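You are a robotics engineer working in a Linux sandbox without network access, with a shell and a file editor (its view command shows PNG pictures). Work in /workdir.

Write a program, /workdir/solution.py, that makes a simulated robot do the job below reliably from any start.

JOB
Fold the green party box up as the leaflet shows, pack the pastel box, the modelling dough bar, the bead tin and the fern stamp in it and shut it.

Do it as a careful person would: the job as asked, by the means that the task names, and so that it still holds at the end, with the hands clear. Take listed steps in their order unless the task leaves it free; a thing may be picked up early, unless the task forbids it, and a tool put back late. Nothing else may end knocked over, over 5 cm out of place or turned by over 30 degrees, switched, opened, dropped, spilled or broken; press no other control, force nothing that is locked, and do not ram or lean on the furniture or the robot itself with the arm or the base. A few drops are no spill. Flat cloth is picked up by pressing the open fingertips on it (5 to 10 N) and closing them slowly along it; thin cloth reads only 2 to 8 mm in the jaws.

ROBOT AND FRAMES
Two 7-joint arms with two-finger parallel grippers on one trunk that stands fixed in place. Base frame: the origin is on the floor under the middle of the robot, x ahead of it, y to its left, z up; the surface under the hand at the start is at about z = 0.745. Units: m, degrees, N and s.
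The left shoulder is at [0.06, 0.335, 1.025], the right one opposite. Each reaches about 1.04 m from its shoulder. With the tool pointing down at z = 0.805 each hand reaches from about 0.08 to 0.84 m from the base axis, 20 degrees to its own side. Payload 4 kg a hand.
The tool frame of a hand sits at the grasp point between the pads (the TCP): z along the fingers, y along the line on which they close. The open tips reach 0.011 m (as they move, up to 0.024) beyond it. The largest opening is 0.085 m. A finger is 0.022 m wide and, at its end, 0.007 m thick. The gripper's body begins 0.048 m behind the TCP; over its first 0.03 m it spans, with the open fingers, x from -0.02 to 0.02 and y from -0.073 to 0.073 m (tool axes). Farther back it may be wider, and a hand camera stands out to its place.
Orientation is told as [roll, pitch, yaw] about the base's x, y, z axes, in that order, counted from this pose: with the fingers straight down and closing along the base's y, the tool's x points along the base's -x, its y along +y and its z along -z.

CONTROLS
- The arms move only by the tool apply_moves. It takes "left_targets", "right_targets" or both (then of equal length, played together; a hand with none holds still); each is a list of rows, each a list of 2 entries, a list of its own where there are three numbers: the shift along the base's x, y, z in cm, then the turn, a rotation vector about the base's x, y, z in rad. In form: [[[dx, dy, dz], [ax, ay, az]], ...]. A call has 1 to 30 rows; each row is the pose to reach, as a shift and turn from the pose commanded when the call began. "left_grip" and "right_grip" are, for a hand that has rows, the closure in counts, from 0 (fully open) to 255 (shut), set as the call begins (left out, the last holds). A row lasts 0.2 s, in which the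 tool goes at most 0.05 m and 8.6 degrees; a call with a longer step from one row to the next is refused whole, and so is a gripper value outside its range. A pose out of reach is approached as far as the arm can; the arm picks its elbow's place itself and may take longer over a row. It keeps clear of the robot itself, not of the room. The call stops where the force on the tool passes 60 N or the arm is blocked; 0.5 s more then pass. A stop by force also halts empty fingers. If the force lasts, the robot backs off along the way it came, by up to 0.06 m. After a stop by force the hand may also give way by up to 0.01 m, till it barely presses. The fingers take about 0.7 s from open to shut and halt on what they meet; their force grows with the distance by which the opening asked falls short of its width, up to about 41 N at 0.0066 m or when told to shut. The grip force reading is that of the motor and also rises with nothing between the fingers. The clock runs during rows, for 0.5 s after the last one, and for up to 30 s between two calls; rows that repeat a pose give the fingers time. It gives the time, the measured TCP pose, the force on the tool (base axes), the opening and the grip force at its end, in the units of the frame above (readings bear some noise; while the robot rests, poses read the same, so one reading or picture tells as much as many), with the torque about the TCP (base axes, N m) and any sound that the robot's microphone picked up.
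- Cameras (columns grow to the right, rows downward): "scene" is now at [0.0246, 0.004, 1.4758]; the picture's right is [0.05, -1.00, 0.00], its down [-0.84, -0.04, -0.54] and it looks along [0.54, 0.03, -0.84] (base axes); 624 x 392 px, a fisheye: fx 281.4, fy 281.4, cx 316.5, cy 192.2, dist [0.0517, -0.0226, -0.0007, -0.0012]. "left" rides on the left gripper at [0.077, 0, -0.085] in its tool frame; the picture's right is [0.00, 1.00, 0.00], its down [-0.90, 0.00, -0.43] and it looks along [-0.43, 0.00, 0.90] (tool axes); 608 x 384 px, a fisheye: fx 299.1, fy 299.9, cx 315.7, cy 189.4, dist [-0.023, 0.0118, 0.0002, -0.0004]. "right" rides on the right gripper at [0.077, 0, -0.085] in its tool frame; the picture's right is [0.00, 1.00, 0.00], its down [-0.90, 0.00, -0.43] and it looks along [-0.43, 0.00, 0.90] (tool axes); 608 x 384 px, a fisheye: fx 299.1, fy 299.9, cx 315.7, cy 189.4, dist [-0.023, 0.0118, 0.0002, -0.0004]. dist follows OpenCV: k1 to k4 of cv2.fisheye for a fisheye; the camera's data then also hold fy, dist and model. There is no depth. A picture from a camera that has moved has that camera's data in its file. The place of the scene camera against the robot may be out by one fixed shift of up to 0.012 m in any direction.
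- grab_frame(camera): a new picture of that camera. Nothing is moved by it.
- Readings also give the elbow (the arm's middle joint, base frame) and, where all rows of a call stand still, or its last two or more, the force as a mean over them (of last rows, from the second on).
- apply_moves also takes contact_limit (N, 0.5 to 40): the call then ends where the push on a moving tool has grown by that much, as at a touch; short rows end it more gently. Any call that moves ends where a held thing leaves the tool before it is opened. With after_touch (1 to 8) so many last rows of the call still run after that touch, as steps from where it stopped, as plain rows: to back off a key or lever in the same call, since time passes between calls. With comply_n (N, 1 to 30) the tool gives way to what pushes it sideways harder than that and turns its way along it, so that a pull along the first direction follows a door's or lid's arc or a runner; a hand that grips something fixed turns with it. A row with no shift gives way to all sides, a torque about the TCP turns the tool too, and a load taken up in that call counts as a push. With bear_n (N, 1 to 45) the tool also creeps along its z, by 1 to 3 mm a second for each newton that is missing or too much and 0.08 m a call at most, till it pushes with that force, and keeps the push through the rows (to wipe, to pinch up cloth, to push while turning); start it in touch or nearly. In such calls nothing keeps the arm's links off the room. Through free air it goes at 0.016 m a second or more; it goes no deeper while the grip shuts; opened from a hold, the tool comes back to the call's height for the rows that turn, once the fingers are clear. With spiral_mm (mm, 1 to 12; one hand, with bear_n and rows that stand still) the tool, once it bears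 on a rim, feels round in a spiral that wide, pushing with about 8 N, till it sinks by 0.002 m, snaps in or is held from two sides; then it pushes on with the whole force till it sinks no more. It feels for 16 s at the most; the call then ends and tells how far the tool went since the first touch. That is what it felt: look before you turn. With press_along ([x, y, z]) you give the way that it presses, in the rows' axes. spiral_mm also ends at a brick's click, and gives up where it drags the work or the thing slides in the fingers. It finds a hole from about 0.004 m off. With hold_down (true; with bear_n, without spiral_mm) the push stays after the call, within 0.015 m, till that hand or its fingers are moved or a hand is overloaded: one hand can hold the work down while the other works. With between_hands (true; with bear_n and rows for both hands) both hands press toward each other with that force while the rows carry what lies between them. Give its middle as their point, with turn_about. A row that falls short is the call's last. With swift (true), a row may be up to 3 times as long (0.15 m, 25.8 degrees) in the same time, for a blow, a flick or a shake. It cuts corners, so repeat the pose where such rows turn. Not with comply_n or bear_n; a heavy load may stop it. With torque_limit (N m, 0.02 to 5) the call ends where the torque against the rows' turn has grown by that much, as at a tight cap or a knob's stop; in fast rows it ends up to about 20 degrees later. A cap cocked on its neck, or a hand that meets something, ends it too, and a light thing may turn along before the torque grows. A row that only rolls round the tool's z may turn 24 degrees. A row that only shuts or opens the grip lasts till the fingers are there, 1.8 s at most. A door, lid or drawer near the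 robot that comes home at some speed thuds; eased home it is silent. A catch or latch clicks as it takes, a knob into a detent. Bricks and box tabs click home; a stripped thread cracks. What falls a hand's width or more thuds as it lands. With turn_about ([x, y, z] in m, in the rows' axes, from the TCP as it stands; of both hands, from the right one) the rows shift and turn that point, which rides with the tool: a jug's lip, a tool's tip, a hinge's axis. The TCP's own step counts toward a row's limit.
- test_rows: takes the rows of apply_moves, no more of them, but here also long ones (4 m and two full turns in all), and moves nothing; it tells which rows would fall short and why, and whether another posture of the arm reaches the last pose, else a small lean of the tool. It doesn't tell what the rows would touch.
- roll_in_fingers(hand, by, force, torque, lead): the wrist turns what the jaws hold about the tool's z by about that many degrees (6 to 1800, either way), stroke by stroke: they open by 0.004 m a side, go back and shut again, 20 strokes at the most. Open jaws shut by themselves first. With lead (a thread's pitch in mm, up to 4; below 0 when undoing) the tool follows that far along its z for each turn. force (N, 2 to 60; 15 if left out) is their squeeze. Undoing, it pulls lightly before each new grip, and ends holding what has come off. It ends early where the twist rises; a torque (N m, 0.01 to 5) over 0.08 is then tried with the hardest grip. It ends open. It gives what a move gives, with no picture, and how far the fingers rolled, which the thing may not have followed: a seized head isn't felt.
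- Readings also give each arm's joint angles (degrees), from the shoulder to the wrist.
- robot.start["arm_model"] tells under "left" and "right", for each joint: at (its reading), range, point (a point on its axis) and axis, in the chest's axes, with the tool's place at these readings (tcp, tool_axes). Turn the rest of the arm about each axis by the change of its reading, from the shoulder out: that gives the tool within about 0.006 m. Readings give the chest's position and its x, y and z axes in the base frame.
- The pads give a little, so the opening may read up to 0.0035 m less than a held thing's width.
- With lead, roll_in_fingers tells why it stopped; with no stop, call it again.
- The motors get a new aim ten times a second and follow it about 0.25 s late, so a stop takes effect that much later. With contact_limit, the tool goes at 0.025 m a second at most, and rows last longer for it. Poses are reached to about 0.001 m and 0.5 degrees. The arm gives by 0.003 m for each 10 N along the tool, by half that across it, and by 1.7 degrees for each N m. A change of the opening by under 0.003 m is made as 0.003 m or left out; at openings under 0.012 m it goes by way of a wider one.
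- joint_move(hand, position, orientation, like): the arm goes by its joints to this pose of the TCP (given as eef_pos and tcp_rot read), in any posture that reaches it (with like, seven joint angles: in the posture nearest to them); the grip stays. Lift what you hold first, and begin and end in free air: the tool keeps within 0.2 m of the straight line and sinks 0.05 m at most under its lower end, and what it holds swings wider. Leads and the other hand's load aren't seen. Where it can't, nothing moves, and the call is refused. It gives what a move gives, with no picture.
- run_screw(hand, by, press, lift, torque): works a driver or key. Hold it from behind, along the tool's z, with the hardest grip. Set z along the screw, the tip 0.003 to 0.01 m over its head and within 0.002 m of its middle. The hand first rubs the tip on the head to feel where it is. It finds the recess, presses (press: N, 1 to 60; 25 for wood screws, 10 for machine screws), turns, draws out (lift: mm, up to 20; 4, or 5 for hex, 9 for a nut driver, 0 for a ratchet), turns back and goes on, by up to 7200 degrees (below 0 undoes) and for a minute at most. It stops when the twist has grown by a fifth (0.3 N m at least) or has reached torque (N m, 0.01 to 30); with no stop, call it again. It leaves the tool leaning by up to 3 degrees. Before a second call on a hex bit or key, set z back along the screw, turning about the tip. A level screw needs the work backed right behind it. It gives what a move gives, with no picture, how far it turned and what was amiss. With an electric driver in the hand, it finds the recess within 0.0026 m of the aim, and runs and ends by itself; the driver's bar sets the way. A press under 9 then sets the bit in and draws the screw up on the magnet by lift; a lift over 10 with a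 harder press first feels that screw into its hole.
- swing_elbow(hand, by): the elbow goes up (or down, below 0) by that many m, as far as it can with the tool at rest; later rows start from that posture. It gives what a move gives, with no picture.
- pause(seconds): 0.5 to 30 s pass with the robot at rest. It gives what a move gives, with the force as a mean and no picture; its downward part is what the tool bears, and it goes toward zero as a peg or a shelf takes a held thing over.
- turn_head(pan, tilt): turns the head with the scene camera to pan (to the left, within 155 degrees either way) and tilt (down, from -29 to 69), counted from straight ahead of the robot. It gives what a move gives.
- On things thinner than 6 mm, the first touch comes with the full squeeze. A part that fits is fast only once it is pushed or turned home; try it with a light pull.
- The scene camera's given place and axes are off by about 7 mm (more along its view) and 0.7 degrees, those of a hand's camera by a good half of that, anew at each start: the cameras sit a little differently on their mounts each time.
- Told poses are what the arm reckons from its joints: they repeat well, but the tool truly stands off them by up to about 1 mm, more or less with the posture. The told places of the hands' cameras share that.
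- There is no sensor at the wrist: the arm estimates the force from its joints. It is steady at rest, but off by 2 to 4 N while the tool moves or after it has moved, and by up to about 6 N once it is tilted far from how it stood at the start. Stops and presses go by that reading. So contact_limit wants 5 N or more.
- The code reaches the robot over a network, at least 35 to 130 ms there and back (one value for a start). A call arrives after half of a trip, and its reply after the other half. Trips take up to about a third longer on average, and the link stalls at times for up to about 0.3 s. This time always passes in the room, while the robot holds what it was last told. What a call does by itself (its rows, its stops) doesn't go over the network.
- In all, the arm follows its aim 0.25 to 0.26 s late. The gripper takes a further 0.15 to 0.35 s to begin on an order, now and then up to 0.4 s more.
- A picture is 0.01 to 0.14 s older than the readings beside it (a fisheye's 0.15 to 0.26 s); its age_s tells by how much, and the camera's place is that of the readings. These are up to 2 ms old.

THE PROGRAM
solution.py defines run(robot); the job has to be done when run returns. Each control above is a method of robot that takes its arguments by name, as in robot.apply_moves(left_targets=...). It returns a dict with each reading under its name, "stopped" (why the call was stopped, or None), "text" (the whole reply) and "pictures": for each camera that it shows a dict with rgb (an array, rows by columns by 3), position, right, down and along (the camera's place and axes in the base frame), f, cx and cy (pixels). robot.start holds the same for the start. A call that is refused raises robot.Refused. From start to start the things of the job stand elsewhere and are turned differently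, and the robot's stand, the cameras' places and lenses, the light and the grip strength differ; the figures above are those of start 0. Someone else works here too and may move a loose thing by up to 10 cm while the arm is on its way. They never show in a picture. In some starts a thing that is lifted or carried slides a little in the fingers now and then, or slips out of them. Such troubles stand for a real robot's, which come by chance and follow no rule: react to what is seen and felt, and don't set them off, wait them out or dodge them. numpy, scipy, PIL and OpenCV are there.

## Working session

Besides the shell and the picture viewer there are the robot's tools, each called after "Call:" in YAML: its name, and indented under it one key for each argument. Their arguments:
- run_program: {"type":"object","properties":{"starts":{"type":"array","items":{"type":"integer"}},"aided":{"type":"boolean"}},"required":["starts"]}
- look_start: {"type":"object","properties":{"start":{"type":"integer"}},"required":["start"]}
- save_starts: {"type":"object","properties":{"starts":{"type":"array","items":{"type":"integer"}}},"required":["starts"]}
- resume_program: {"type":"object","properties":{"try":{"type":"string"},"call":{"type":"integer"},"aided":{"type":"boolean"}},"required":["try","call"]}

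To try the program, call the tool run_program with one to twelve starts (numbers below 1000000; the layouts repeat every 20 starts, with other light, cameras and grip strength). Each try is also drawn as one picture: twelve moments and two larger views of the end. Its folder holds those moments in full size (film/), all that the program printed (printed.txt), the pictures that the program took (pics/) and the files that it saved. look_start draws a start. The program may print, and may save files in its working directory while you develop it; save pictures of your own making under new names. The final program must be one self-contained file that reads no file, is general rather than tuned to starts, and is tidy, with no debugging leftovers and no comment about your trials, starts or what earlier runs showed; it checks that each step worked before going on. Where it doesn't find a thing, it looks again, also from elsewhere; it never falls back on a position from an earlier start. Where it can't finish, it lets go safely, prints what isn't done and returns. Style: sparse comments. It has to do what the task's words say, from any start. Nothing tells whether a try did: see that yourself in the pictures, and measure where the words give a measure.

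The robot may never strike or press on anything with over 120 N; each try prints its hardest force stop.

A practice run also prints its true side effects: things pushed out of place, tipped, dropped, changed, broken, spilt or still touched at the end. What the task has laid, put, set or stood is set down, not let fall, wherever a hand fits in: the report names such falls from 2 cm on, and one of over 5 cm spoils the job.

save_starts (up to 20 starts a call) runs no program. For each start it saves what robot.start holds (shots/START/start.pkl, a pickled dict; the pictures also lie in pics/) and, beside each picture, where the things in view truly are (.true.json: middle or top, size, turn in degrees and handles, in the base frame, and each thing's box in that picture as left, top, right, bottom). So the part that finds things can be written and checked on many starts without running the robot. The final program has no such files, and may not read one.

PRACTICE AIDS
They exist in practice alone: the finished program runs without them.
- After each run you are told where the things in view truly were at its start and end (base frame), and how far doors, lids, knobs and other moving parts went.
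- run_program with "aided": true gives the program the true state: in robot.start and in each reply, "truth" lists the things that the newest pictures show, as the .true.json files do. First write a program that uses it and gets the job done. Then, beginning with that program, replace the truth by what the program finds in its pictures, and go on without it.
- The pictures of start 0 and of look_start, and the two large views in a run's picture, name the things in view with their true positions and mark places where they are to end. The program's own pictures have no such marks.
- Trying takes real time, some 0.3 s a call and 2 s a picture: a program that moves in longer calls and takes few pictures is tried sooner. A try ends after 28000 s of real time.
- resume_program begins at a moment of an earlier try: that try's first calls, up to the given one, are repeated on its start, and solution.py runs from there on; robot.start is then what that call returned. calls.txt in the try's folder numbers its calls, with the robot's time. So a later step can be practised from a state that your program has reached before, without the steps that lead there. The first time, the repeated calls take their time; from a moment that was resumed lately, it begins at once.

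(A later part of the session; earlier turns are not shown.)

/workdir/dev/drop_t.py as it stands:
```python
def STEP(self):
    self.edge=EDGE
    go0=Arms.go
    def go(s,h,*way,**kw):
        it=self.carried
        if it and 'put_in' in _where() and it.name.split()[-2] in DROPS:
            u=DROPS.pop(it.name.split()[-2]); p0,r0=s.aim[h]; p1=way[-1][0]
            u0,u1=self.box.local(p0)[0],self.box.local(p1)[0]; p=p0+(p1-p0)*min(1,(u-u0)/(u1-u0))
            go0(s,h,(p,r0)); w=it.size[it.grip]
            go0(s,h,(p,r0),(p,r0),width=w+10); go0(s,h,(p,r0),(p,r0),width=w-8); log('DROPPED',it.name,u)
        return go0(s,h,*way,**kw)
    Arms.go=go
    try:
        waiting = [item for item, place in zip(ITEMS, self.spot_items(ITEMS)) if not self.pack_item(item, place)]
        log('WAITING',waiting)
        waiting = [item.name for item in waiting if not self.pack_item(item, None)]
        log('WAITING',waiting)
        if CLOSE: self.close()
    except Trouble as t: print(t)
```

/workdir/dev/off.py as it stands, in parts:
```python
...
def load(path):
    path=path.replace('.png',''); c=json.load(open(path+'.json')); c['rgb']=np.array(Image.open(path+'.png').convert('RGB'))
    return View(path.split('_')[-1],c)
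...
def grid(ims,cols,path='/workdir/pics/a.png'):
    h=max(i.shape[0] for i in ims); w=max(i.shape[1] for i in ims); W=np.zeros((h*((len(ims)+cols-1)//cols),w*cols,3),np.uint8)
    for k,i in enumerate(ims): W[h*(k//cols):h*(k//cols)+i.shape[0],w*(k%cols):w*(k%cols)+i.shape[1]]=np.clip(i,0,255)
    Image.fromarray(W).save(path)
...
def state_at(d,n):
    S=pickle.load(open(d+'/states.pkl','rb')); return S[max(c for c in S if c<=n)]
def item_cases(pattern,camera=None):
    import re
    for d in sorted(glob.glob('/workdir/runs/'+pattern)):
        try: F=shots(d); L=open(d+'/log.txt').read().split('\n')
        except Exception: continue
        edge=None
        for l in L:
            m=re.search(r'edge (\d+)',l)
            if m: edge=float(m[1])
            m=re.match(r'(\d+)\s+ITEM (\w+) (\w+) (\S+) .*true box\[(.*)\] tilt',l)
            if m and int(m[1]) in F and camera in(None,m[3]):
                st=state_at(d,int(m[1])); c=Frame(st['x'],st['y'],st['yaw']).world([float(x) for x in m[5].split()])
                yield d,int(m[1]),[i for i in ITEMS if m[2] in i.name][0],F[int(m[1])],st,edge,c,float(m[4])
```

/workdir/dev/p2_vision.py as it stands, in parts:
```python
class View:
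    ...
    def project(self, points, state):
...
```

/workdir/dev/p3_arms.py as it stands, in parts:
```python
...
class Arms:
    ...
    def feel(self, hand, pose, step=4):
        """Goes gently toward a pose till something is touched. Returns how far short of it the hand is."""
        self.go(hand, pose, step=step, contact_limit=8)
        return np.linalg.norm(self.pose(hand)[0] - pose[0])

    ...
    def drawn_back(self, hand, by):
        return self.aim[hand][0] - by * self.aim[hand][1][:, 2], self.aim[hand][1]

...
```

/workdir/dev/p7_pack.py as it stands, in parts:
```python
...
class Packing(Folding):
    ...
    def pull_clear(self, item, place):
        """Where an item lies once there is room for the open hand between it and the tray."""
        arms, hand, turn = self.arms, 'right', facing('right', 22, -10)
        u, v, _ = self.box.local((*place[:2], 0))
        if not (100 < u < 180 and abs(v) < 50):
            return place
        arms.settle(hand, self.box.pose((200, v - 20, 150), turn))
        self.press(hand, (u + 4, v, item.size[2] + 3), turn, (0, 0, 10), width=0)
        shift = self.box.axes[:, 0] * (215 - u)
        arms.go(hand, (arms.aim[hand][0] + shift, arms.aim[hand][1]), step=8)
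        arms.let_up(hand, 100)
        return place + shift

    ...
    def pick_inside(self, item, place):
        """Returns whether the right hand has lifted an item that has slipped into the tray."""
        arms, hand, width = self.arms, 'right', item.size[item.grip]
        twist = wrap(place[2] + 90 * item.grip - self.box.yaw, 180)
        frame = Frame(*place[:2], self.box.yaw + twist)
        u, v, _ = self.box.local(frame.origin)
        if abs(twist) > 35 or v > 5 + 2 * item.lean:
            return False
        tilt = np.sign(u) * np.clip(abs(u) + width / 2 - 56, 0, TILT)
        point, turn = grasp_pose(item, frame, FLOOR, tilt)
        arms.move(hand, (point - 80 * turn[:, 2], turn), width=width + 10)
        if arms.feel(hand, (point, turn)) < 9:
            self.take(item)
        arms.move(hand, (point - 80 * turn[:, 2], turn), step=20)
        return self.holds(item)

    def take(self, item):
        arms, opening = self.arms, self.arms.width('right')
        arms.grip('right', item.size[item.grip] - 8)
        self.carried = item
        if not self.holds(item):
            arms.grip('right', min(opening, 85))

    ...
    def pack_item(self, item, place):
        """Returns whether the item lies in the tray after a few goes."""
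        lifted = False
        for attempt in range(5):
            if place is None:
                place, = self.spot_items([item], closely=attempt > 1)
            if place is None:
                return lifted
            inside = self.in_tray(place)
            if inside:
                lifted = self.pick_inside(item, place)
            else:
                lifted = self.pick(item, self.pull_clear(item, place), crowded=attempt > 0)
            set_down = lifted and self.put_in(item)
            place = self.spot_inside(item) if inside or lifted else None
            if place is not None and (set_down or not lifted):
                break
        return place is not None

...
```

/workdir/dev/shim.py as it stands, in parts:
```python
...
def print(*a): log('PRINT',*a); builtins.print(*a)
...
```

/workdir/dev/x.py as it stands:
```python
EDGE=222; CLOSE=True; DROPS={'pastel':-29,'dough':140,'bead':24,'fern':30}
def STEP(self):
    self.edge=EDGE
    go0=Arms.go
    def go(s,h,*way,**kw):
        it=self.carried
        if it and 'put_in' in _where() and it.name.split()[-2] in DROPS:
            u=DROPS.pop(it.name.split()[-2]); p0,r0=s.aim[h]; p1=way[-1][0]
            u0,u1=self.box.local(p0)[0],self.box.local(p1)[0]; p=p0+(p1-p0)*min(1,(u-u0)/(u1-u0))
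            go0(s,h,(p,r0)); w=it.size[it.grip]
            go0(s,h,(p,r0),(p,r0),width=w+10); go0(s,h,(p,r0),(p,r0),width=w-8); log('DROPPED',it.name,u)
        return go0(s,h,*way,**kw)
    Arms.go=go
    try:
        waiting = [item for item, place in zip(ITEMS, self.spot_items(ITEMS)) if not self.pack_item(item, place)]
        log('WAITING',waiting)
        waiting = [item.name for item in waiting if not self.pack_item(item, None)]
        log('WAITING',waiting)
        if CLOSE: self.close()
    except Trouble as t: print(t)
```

```bash
cd /workdir && ./V 070 | grep -v "LOCATE\|close\|pinch\|release\|wing" | sed 's/pack_item>//' | cut -c1-130 | head -150
```

```text
392 ITEM pastel scene 0.67 [ 493. -161. 46.] true box[336.2 58.3 17. ] tilt0 err(-2 5 1)
.394 ITEM dough scene 0.85 [ 428.5 -223.5 38. ] true box[398.1 -6.8 18. ] tilt0 err(-1 6 0)
.396 ITEM bead scene 0.88 [432. -91. 36.] true box[264.1 -1.5 17. ] tilt0 err(0 4 -1)
.398 ITEM fern scene 0.90 [ 363. -152.5 46. ] true box[325.9 -70.6 18. ] tilt0 err(-0 4 -2)
400 spot_items>_jump>jump R (250 -20 200) F(1 -1 1) w0 d(0,-1,-0.1) F=90 rbe=90 rfe=90 ri=91 ro=90 rt=88
401 pick R (334 63 127) F(1 -2 2) w68 B=89
404 ITEM pastel right 0.95 [ 489. -163.5 44. ] true box[336.2 58.3 17. ] tilt0 err(1 1 -1)
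405 pick R (338 59 44) F(0 -1 -0) w68 
406 . R (338 58 12) F(-0 -1 2) w68 touch
407 . R (337 59 20) F(1 -1 -3) w68 
408 pick>take>grip R (336 60 16) F(0 -1 -3) w48 
409 pick R (336 59 70) F(0 -2 -2) w48 
410 pick>to_gate R (249 -21 87) F(2 0 1) w48 
411 put_in R (-28 2 84) F(0 -1 -0) w48 lbe=90 lfe=90 li=87 lo=90 lt=92
412 . R (-30 2 85) F(0 -2 1) w58 d(0,-1,-0.6)
413 . R (-30 2 82) F(0 -2 1) w40 
DROPPED pastel box -29
414 . R (-30 2 82) F(0 -1 1) w40 
417 ITEM pastel right 0.20 [397.7 200. 170. ] true box[-28. 0.5 11. ] tilt0 err(1 -32 -11)
418 put_in R (-29 3 79) F(-2 -0 0) w40 d(0,-2,-0.7)
419 spot_inside R (-1 -16 164) F(2 -0 -1) w85 d(0,-2,-0.6)
421 ITEM pastel right 0.91 [431.1 200.5 2. ] true box[-28. 0.5 11. ] tilt0 err(0 1 1)
422 spot_inside>to_gate R (250 -20 153) F(0 -2 -1) w85 
423 pick_inside R (-27 -20 87) F(2 -2 -1) w58 d(0,-2,-0.7)
424 . R (-28 1 11) F(0 -1 1) w58 
425 pick_inside>take>grip R (-28 2 9) F(-1 -1 0) w48 d(0,-2,-0.2)
426 pick_inside R (-27 -19 87) F(-0 -0 -1) w48 
427 put_in R (-30 2 84) F(-1 -1 1) w48 
430 ITEM pastel right 0.74 [429.8 198.9 172. ] true box[-28.9 0.4 86. ] tilt0 err(3 -0 -7)
431 put_in R (-29 4 81) F(2 -1 -0) w48 
432 . R (-41 21 13) F(2 -2 3) w48 
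433 put_in>grip R (-41 22 13) F(2 -1 2) w56 
434 put_in R (-37 16 33) F(0 -1 -2) w56 
435 . R (-25 -2 99) F(1 -0 -2) w56 
436 spot_inside R (0 -15 163) F(2 -0 -0) w85 
438 ITEM pastel right 0.91 [449.7 213.1 0. ] true box[-39.9 20.4 11. ] tilt0 err(-0 -0 0)
439 spot_inside>to_gate R (250 -20 153) F(0 -1 1) w85 
440 pick R (396 -2 129) F(-0 -1 -1) w85 
443 ITEM dough right 0.96 [ 423.5 -225. 38. ] true box[398. -8. 18.] tilt0 err(0 0 0)
444 pick R (398 -8 43) F(1 0 0) w85 
445 . R (398 -8 9) F(0 -2 6) w81 touch
446 . R (398 -7 16) F(1 -2 -1) w84 
447 pick>take>grip R (398 -7 11) F(1 -2 -1) w66 
448 pick R (398 -7 66) F(-1 -0 -2) w66 
449 pick>to_gate R (250 -20 88) F(2 1 1) w66 
450 put_in R (140 -25 84) F(1 -2 -1) w66 
451 . R (140 -25 87) F(1 -1 -1) w76 
452 . R (140 -25 82) F(1 -2 -1) w58 
DROPPED modelling dough bar 140
453 . R (24 -29 76) F(1 -2 -0) w58 
456 ITEM dough right 0.00 [377.8 154.5 18. ] true box[139.4 -25.5 9. ] tilt0 err(-122 -26 -72)
457 put_in R (22 -30 78) F(1 -2 0) w58 d(-0,-1,-0.3)
458 spot_inside R (0 -15 161) F(1 -2 -0) w85 
460 ITEM dough right 0.00 [388.3 119.5 76. ] true box[139.4 -25.5 9. ] tilt0 err(-87 -15 -14)
461 spot_inside>to_gate R (250 -20 151) F(-1 1 0) w85 
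468 ITEM dough scene 0.88 [402.5 32. 92. ] true box[139.6 -25.3 9. ] tilt0 err(1 -2 2)
472 SETTLE ['pack_item'] R tip u 199..250 v -35..-1 z 144..194 dq [-13 -1 -7 27 17 -40 -79]
474 pull_clear>press R (144 -27 23) F(1 -2 6) w0 d(-0,-1,-0.2) sw27 n375 q[12, 44, -39, 120, 91, 14, -36]
475 pull_clear R (218 -27 21) F(-1 -3 0) w0 sw27 n335 q[0, 42, -40, 128, 104, 11, -40]
476 . R (218 -26 33) F(2 -2 0) w0 sw22 n338 q[3, 38, -36, 127, 91, 7, -29]
477 . R (218 -25 133) F(0 -1 -1) w0 
478 pick R (215 -27 128) F(1 -1 1) w84 
481 ITEM dough right 0.91 [394.3 -3.9 106. ] true box[174.5 -32.4 9. ] tilt0 err(2 -3 4)
482 pick R (177 -35 128) F(2 -2 -0) w84 
485 ITEM dough right 0.91 [395.3 -3.9 106. ] true box[174.5 -32.4 9. ] tilt0 err(2 -2 4)
486 pick R (176 -35 39) F(1 -0 -0) w74 
487 . R (176 -35 20) F(-1 -2 -0) w74 
488 . R (177 -35 21) F(-0 -1 1) w74 
489 . R (177 -36 9) F(0 -2 2) w74 touch
490 . R (177 -34 14) F(1 -2 -0) w74 
491 pick>take>grip R (176 -34 14) F(0 -1 2) w67 
492 pick R (177 -33 68) F(0 -1 -2) w67 
493 pick>to_gate R (250 -19 91) F(-1 -1 0) w67 
494 put_in R (25 -29 81) F(2 -1 -1) w67 
497 ITEM dough right 0.76 [393.9 146. 84. ] true box[ 24.4 -27.1 76. ] tilt0 err(2 -8 -4)
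498 put_in R (21 -28 81) F(1 -1 -1) w67 
499 . R (32 -28 22) F(1 0 0) w67 touch
500 put_in>grip R (31 -28 24) F(1 0 -1) w74 d(-0,-1,-0.7)
501 put_in R (29 -28 44) F(1 -0 -2) w74 
502 . R (17 -28 113) F(2 1 -1) w74 
503 spot_inside R (0 -15 163) F(2 0 1) w85 d(-0,-1,-0.6)
505 ITEM dough right 0.86 [404.5 140.1 90. ] true box[ 33.5 -26.1 12. ] tilt0 err(-1 2 1)
506 spot_inside>to_gate R (250 -21 153) F(1 -1 1) w85 
507 pick R (264 2 128) F(1 -2 -0) w76 
510 ITEM bead right 0.93 [ 437. -104.5 32. ] true box[276.6 6.9 17. ] tilt0 err(0 -0 -1)
511 pick R (277 6 44) F(2 1 -1) w76 d(-0,-1,-0.7)
512 . R (276 6 12) F(2 -2 3) w76 touch
513 . R (276 6 21) F(1 -1 -1) w76 
514 pick>take>grip R (277 7 16) F(2 -0 2) w56 
515 pick R (277 7 71) F(2 -0 -2) w56 
516 pick>to_gate R (251 -21 88) F(2 -0 -2) w56 
517 put_in R (25 2 83) F(2 -1 0) w56 
518 . R (25 1 86) F(2 -0 0) w66 
519 . R (25 2 82) F(2 -0 0) w48 
DROPPED bead tin 24
520 . R (25 2 82) F(2 -0 0) w48 
523 ITEM bead right 0.19 [407.9 133.6 166. ] true box[26.9 15.8 11. ] tilt0 err(12 -37 74)
524 put_in R (22 4 79) F(2 0 1) w48 
525 spot_inside R (0 -15 163) F(1 1 -0) w85 d(-0,-1,-0.6)
527 ITEM bead right 0.87 [446.1 146.3 96. ] true box[26.9 15.8 11. ] tilt0 err(-0 1 4)
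528 spot_inside>to_gate R (251 -20 152) F(0 -1 -1) w85 
529 pick_inside R (29 -5 88) F(1 -1 1) w66 d(-0,-1,-0.7)
530 . R (26 15 16) F(-0 -2 2) w66 d(1,-1,-0.7) touch
531 pick_inside>take>grip R (27 15 16) F(1 -2 2) w57 d(2,-1,-0.2)
532 pick_inside R (31 -3 86) F(0 -0 -3) w57 
533 put_in R (26 2 84) F(1 -1 -0) w57 
536 ITEM bead right 0.61 [422.5 150.3 94. ] true box[24.6 2. 79. ] tilt0 err(-3 -8 7)
537 put_in R (23 8 81) F(3 0 -0) w57 d(1,-1,-0.2)
538 . R (32 24 21) F(1 -1 0) w57 touch
539 put_in>grip R (33 23 22) F(0 -1 0) w65 
540 put_in R (30 18 41) F(2 0 -3) w65 
541 . R (19 -1 109) F(3 1 -1) w65 
542 spot_inside R (0 -15 163) F(1 -0 -1) w85 
544 ITEM bead right 0.93 [453.9 137.5 86. ] true box[34.6 23.9 11. ] tilt0 err(-1 1 -1)
545 spot_inside>to_gate R (251 -21 153) F(-1 -1 -2) w85 
546 pick R (325 -67 127) F(1 1 -1) w64 
549 ITEM fern right 0.86 [ 364. -162.5 44. ] true box[333.3 -66.1 18. ] tilt0 err(0 -0 0)
550 pick R (334 -67 40) F(1 -2 1) w64 
551 . R (334 -66 9) F(1 -2 2) w64 touch
552 . R (334 -66 16) F(1 -2 -2) w64 
553 pick>take>grip R (334 -66 12) F(2 -2 -1) w44 
554 pick R (335 -66 67) F(2 -1 -2) w44 
555 pick>to_gate R (250 -20 86) F(2 1 -1) w44 
556 put_in R (30 -33 82) F(2 -0 -0) w44 
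557 . R (30 -33 84) F(2 -0 0) w54 
558 . R (30 -33 81) F(2 -0 0) w36 
DROPPED fern stamp 30
559 . R (-30 -37 79) F(2 -0 0) w36 
562 ITEM fern right 0.30 [403.3 220.2 16. ] true box[ 30.9 -34.4 30. ] tilt0 err(-79 9 -73)
563 put_in R (-30 -36 79) F(2 -1 0) w36 
564 spot_inside R (0 -16 163) F(1 -1 0) w85 
566 ITEM fern right 0.98 [401.7 137. 90. ] true box[ 30.9 -34.4 30. ] tilt0 err(4 7 1)
567 spot_inside>to_gate R (251 -21 153) F(0 -1 0) w85 
568 pick_inside R (35 -28 89) F(2 -1 -1) w54 
569 . R (35 -28 22) F(1 -1 3) w54 touch
570 . R (34 -29 86) F(1 -0 1) w54 
571 spot_inside R (0 -16 162) F(1 -1 1) w85 
573 ITEM fern right 0.98 [401.7 137. 90. ] true box[ 30.9 -34.4 30. ] tilt0 err(4 7 1)
574 spot_inside>to_gate R (250 -21 152) F(1 -1 1) w85 
WAITING []
WAITING []
577 SETTLE [] R tip u 181..232 v -188..-31 z 140..172 dq [ -11 -18 50 31 -112 -32 70]
584 . L (-36 -61 36) F(1 -2 1) w24 
586 L (-36 -61 36) F(-1 -4 23) w3 
588 . R (58 61 124) F(4 -3 -0) w60 d(-0,1,0.6) rw=139
590 . R (53 61 121) F(2 -1 2) w8 L=0 rw=172
599 SETTLE [] L tip u -217..-206 v -53..-26 z 153..162 dq [ 3 -2 35 -7 -39 3 50]
600 R (152 -90 186) F(-1 -1 0) w64 sw-4 n417 q[52, 15, 15, 114, -32, 42, 75]
602 SETTLE [] R tip u 147..201 v -145..-79 z 99..182 dq [-64 27 -98 -2 78 6 -73]
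607 . R (35 -62 36) F(0 -1 0) w24 
```

```bash
cd /workdir && python3 - <<'P'
def sub(f,a,b):
    s=open('dev/'+f).read(); assert s.count(a)==1,(f,a,s.count(a)); open('dev/'+f,'w').write(s.replace(a,b))
sub('p7_pack.py',"""        if arms.feel(hand, (point, turn)) < 9:
            self.take(item)
""","""        short = arms.feel(hand, (point, turn))
        if short < 24:
            arms.go(hand, arms.drawn_back(hand, 3 * (short > 9)))
            self.take(item)
""")
sub('p7_pack.py',"(215 - u)","(200 - u)")
sub('p7_pack.py',"100 < u < 180","100 < u < 175")
P
(echo "EDGE=222; CLOSE=True; DROPS={'pastel':95,'dough':80,'bead':108,'fern':98}"; cat dev/drop_t.py) > dev/x.py; ./R 068_start29 385 dev/x.py
```

```text
1552 solution.py
```

Call:
resume_program:
  try: "068_start29"
  call: 385
  aided: true

```text
start 29: the program ran to its end; ended at 1131 s after 285 calls; force stops 0; side effects: favour stamp was dropped, not set down; fern stamp was let fall 6 cm into its place; picture: runs/071_start29/film.png
truly, at the start (base frame, m): green party box middle [0.412, 0.221, 0.746], turned -91.0 degrees; pastel box middle [0.488, -0.163, 0.762], turned -135.0 degrees; green party box inside top [0.416, 0.221, 0.748], turned -91.0 degrees; modelling dough bar middle [0.423, -0.225, 0.763], turned -142.0 degrees; bead tin middle [0.428, -0.091, 0.762], turned -143.0 degrees; fern stamp middle [0.359, -0.153, 0.763], turned -132.0 degrees; green party box back wall middle [0.503, 0.22, 0.746], turned to -0.0 degrees (shut 90.0, open 0.0); party favours board middle [0.42, -0.149, 0.749], turned -138.0 degrees; green party box lid middle [0.592, 0.219, 0.746], turned to 0.0 degrees (shut 90.0, open 0.0); green party box right back ear middle [0.5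, 0.097, 0.746], turned to 0.0 degrees (shut 90.0, open 0.0); green party box left back ear middle [0.503, 0.342, 0.746], turned to 0.0 degrees (shut 90.0, open 0.0); green party box right lid wing middle [0.592, 0.11, 0.746], turned to 0.0 degrees (shut 90.0, open 0.0); green party box left lid wing middle [0.595, 0.327, 0.746], turned to 0.0 degrees (shut 90.0, open 0.0); green party box right outer wall middle [0.41, 0.093, 0.746], turned to 0.0 degrees (shut 90.0, open 0.0); green party box left outer wall middle [0.414, 0.349, 0.746], turned to 0.0 degrees (shut 90.0, open 0.0); green party box right wall top middle [0.41, 0.06, 0.746], turned to 0.0 degrees (shut 90.0, open 0.0)
truly, at the end (base frame, m): green party box middle [0.428, 0.249, 0.746], turned -106.0 degrees; pastel box middle [0.434, 0.187, 0.756], turned 163.0 degrees; green party box inside top [0.432, 0.248, 0.748], turned -106.0 degrees; modelling dough bar middle [0.471, 0.242, 0.757], turned 74.0 degrees; bead tin middle [0.439, 0.214, 0.774], turned 76.0 degrees; fern stamp middle [0.302, 0.061, 0.754], turned 83.0 degrees; green party box left wall top middle [0.455, 0.34, 0.805], turned to 91.7 degrees (shut 90.0, open 0.0); green party box right wall top middle [0.401, 0.158, 0.806], turned to 88.1 degrees (shut 90.0, open 0.0); green party box left lid wing middle [0.448, 0.329, 0.794], turned to 103.2 degrees (shut 90.0, open 0.0); green party box right outer wall middle [0.4, 0.154, 0.776], turned to 89.5 degrees (shut 90.0, open 0.0); green party box right inner wall middle [0.402, 0.161, 0.777], turned to 91.2 degrees (shut 90.0, open 0.0); green party box right lid wing middle [0.401, 0.17, 0.794], turned to 98.5 degrees (shut 90.0, open 0.0); green party box left outer wall middle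 [0.456, 0.343, 0.776], turned to 89.5 degrees (shut 90.0, open 0.0); green party box left inner wall middle [0.454, 0.337, 0.776], turned to 87.6 degrees (shut 90.0, open 0.0); green party box lid middle [0.429, 0.249, 0.815], turned to 79.9 degrees (shut 90.0, open 0.0); green party box tuck flap middle [0.372, 0.265, 0.799], turned to 97.7 degrees (shut 90.0, open 0.0)
truly, parts that move: green party box back wall turns from 90 (shut) to 0 (open) degrees: -0 at the start, -0 to 91.3 on the way, 90.9 at the end; green party box lid turns from 90 (shut) to 0 (open) degrees: 0 at the start, -7.5 to 80.5 on the way, 79.9 at the end; green party box right back ear turns from 90 (shut) to 0 (open) degrees: 0 at the start, 0 to 89.5 on the way, 89.5 at the end; green party box left back ear turns from 90 (shut) to 0 (open) degrees: 0 at the start, 0 to 89.5 on the way, 89.5 at the end; green party box right lid wing turns from 90 (shut) to 0 (open) degrees: 0 at the start, -9.2 to 172 on the way, 98.5 at the end; green party box left lid wing turns from 90 (shut) to 0 (open) degrees: 0 at the start, 0 to 172 on the way, 103.2 at the end; green party box right outer wall turns from 90 (shut) to 0 (open) degrees: 0 at the start, 0 to 89.5 on the way, 89.5 at the end; green party box left outer wall turns from 90 (shut) to 0 (open) degrees: 0 at the start, 0 to 90.4 on the way, 89.5 at the end
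```

```bash
cd /workdir && ./V 071 410 | grep "ITEM\|DROP\|WAIT\|PRINT\|FAIL\|take\|pull\|touch" | sed 's/pack_item>//' | cut -c1-130 | head -90
```

```text
DROPPED pastel box 95
417 ITEM pastel right 0.01 [427.2 235.6 84. ] true box[ 95.8 -11. 71. ] tilt2 err(-159 9 84)
421 ITEM pastel right 0.34 [424. 64.8 90. ] true box[ 95.8 -11. 71. ] tilt2 err(12 5 -90)
429 ITEM pastel scene 0.15 [451.5 62. 148. ] true box[ 95.5 -10.2 71. ] tilt2 err(15 32 -32)
.433 ITEM pastel right 0.02 [ 540. -255.5 122. ] true box[ 95.5 -10.2 71. ] tilt2 err(333 120 -58)
.437 ITEM pastel right 0.18 [411. 63. 32.] true box[ 95.5 -10.2 71. ] tilt2 err(14 -8 32)
443 ITEM dough right 0.97 [ 423.5 -225. 38. ] true box[397.6 -7.4 18. ] tilt0 err(0 0 0)
445 . R (398 -7 9) F(2 -1 5) w81 touch
447 pick>take>grip R (398 -7 10) F(2 -2 -0) w66 
DROPPED modelling dough bar 80
456 ITEM dough right 0.20 [365.9 160.5 6. ] true box[ 1. -26.8 12. ] tilt180 err(11 -36 -86)
460 ITEM dough right 0.77 [405.8 173.1 96. ] true box[ 1. -26.8 12. ] tilt180 err(-1 4 4)
463 . R (-1 -23 37) F(2 -1 2) w76 touch
467 ITEM dough right 0.80 [404.8 173.1 96. ] true box[ 1. -26.8 12. ] tilt180 err(-1 3 4)
472 ITEM bead right 0.94 [428. -91. 38.] true box[264.1 -2. 17. ] tilt0 err(0 0 1)
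474 . R (264 -4 12) F(1 -1 3) w76 touch
476 pick>take>grip R (264 -2 16) F(2 -2 -1) w56 
DROPPED bead tin 108
485 ITEM bead right 0.16 [447.7 180.6 112. ] true box[134.6 61.5 8. ] tilt0 err(-142 -43 75)
489 ITEM bead right 0.00 [481. 96.4 92. ] true box[134.6 61.5 8. ] tilt0 err(-57 -10 55)
497 ITEM bead scene 0.79 [487. 39.5 34. ] true box[134.6 61.9 8. ] tilt0 err(-1 -4 -3)
503 ITEM bead right 0.68 [486. 38.5 30. ] true box[134.6 61.9 8. ] tilt0 err(0 -5 -7)
505 . R (131 58 40) F(0 1 -0) w63 d(-80,-9,-15.1) touch
506 . R (131 59 40) F(2 -1 1) w63 d(-80,-9,-15.0) touch
514 ITEM bead scene 0.80 [487. 39.5 34. ] true box[189.7 121.3 8. ] tilt0 err(1 -4 -3)
.518 ITEM bead right 0.54 [ 403.5 -149. 114. ] true box[189.7 121.3 8. ] tilt0 err(204 -38 77)
.522 ITEM bead right 0.92 [489. 37. 38.] true box[189.7 121.3 8. ] tilt0 err(2 -1 1)
530 ITEM bead right 0.80 [492.5 36. 40. ] true box[189.7 121.3 8. ] tilt0 err(3 2 3)
534 . R (192 123 3) F(1 -2 1) w64 touch
536 pick>take>grip R (193 123 6) F(1 -2 -2) w57 
544 ITEM bead right 0.68 [419.1 226.2 70. ] true box[26.3 4.3 86. ] tilt0 err(1 0 -3)
546 . R (30 17 30) F(2 -0 2) w56 touch
552 ITEM bead right 0.85 [441.3 215. 80. ] true box[30.5 19.9 29. ] tilt2 err(2 9 3)
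557 ITEM fern right 0.93 [ 357.5 -153.5 46. ] true box[409.2 40.8 18. ] tilt0 err(1 -1 -2)
559 . R (410 39 9) F(1 -1 2) w64 touch
561 pick>take>grip R (411 39 12) F(1 -1 1) w44 
DROPPED fern stamp 98
570 ITEM fern right 0.19 [390.6 277.3 148. ] true box[216.8 -67.9 9. ] tilt180 err(-232 32 65)
574 ITEM fern right 0.40 [343. 163.4 96. ] true box[216.8 -67.9 9. ] tilt180 err(-109 14 13)
582 ITEM fern scene 0.24 [635.5 25.5 2. ] true box[215.4 -67.2 9. ] tilt180 err(-48 332 -81)
.586 ITEM fern right 0.28 [ 470. -247.5 44. ] true box[215.4 -67.2 9. ] tilt180 err(257 239 -39)
.590 ITEM fern right 0.41 [266. 70. 92.] true box[215.4 -67.2 9. ] tilt180 err(0 -37 9)
WAITING []
WAITING []
```

```bash
cd /workdir && for d in runs/05[3-9]_* runs/06*; do grep -H -B1 -A1 "STOP.*right hand" $d/log.txt 2>/dev/null | grep -A1 "STOP" | grep -v "^--" | paste - - | grep -E "pack_item|put_in|to_gate" | sed 's/stopped in row//; s/(right hand): the held thing left the tool; the commanded pose is now the measured one//; s/runs\///g; s/\/log.txt//g' | cut -c1-170; done; ls runs/071_start29/pics/*.png | tail -22 | tr '\n' ' '
```

```text
058_start7:376   STOP  2  w 0.0239 0.0835 [0.5571, -0.2951, 0.7675]	058_start7-377 pack_item>pick R (453 125 17) F(2 -2 -1) w84 d(-0,-0,-0.7)   
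058_start7:400   STOP  2  w 0.0239 0.0769 [0.4557, -0.2046, 0.775]	058_start7-401 pack_item>pick R (358 29 20) F(0 -1 -1) w77 d(0,0,-0.6)   
063_start7:380   STOP  2  w 0.0239 0.0841 [0.5571, -0.2957, 0.7696]	063_start7-381 pack_item>pick R (466 126 17) F(1 -2 1) w84 d(0,-1,-0.7)   
063_start7:404   STOP  2  w 0.0239 0.0763 [0.4542, -0.2031, 0.7737]	063_start7-405 pack_item>pick R (372 29 20) F(-1 -0 0) w76 d(0,0,-0.6)   
065_start1-478 pack_item>to_gate R (250 -20 86) F(-0 2 0) w36 d(-0,-1,-0.4)   	
065_start10:434   STOP  2  w 0.0241 0.0832 [0.5534, -0.1627, 0.7702]	065_start10-435 pack_item>pick R (337 124 18) F(0 -0 -3) w83 d(1,-2,-0.7)   
065_start2:437   STOP  2  w 0.0 0.0847 [0.5245, -0.2101, 0.7717]	065_start2-438 pack_item>pick R (420 6 18) F(0 -1 2) w85 d(-1,-1,-0.2)   
065_start2:441   STOP  5  w 0.0 0.0566 [0.491, -0.1135, 0.8435]	065_start2-442 pack_item>to_gate R (250 -20 89) F(0 -0 -0) w58 d(-1,-1,-0.2)   
065_start9:396   STOP  2  w 0.024 0.0844 [0.4238, -0.2258, 0.7717]	065_start9-397 pack_item>pick R (399 -9 18) F(0 -0 -1) w84 d(0,-2,-0.4)   
065_start9:438   STOP  2  w 0.024 0.0764 [0.425, -0.0895, 0.7758]	065_start9-439 pack_item>pick R (262 -2 20) F(0 0 -1) w76 d(-1,-1,-0.5)   
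066_start18:434   STOP  2  w 0.024 0.0765 [0.5766, -0.2747, 0.7743]	066_start18-435 pack_item>pick R (443 147 20) F(0 0 -2) w76 d(0,-1,-0.2)   
067_start11:397   STOP  2  w 0.024 0.0835 [0.5231, -0.1424, 0.7696]	067_start11-398 pack_item>pick R (314 92 18) F(3 -0 -2) w84 d(0,-1,-0.3)   
067_start4:425   STOP  2  w 0.024 0.0836 [0.545, -0.0531, 0.7679]	067_start4-426 pack_item>pick R (212 202 18) F(0 3 -1) w84 d(0,-2,-0.6)   
067_start8:448   STOP  2  w 0.024 0.0836 [0.5695, -0.0538, 0.7685]	067_start8-449 pack_item>pick R (223 119 18) F(0 1 0) w84 d(-0,-3,-0.1)   
068_start22:400   STOP  3  w 0.0 0.0392 [0.4646, -0.284, 0.8355]	068_start22-401 pack_item>pick R (480 1 69) F(-3 0 -0) w39 d(-1,-0,-0.3)  sw64 n374 q[-50, 61, -82, 119, 
068_start27:419   STOP  2  w 0.0239 0.0839 [0.5588, -0.2968, 0.7669]	068_start27-420 pack_item>pick R (467 128 18) F(1 1 -1) w84 d(-0,-2,-0.0)   
068_start27:469   STOP  5  w 0.0239 0.0363 [0.4278, -0.1504, 0.8465]	068_start27-470 pack_item>pick>to_gate R (251 -20 85) F(2 2 1) w36 d(0,-2,0.0)   
068_start33-406 pack_item>pick R (450 -39 19) F(1 -1 1) w68 d(0,-1,-0.6)    stops so far: 1, the hardest at 60 N	
068_start37:386   STOP  17  w 0.0 0.0372 [0.3522, -0.0436, 0.852]	068_start37-387 pack_item>pick>to_gate R (251 -20 86) F(-2 1 1) w40 d(1,-0,-0.5)   
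068_start37:478   STOP  4  w 0.0 0.036 [0.3797, 0.0896, 0.8495]	068_start37-479 pack_item>put_in R (-31 -36 80) F(-2 1 0) w36 d(1,-1,-0.5)   
runs/071_start29/pics/591_scene.png runs/071_start29/pics/592_right.png runs/071_start29/pics/600_right.png runs/071_start29/pics/605_right.png runs/071_start29/pics/617_scene.png runs/071_start29/pics/618_right.png runs/071_start29/pics/622_right.png runs/071_start29/pics/628_scene.png runs/071_start29/pics/630_scene.png runs/071_start29/pics/634_right.png runs/071_start29/pics/638_right.png runs/071_start29/pics/647_scene.png runs/071_start29/pics/648_left.png runs/071_start29/pics/670_scene.png runs/071_start29/pics/671_right.png runs/071_start29/pics/687_scene.png runs/071_start29/pics/688_right.png runs/071_start29/pics/695_scene.png runs/071_start29/pics/703_scene.png runs/071_start29/pics/704_right.png runs/071_start29/pics/714_scene.png runs/071_start29/pics/715_right.png 
```

```bash
cd /workdir && python3 - <<'P'
exec(open('/workdir/dev/off.py').read())
d='runs/071_start29/pics/'
a=load(d+'638_right.png'); b=load(d+'630_scene.png'); st=state_at('runs/071_start29',590)
ims=[]
for v in (a,b):
    q=v.project(np.array([302,61,18.]),st).astype(int); r=40
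    p=cv2.getRectSubPix(v.rgb,(2*r,2*r),tuple(map(float,q))); ims.append(cv2.resize(p,None,fx=5,fy=5,interpolation=cv2.INTER_CUBIC)); print(v.rgb[q[1],q[0]])
grid(ims,2)
P
```

```text
[136.  66.  63.]
[155.  59.  50.]
```

View /workdir/pics/a.png

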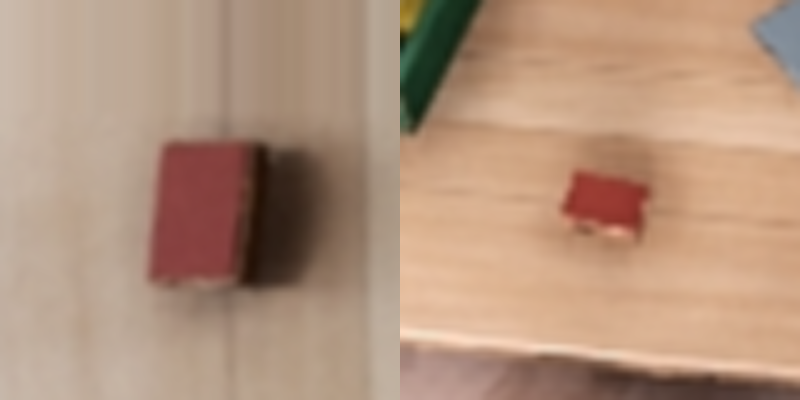

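```bash
cd /workdir && python3 - <<'P'
def sub(f,a,b):
    s=open('dev/'+f).read(); assert s.count(a)==1,(f,a,s.count(a)); open('dev/'+f,'w').write(s.replace(a,b))
sub('p7_pack.py',"""        lifted = False
        for attempt""","""        set_down = False
        for attempt""")
sub('p7_pack.py',"""                return lifted
""","""                return set_down
""")
P
./B
```

```text
1527 solution.py
```

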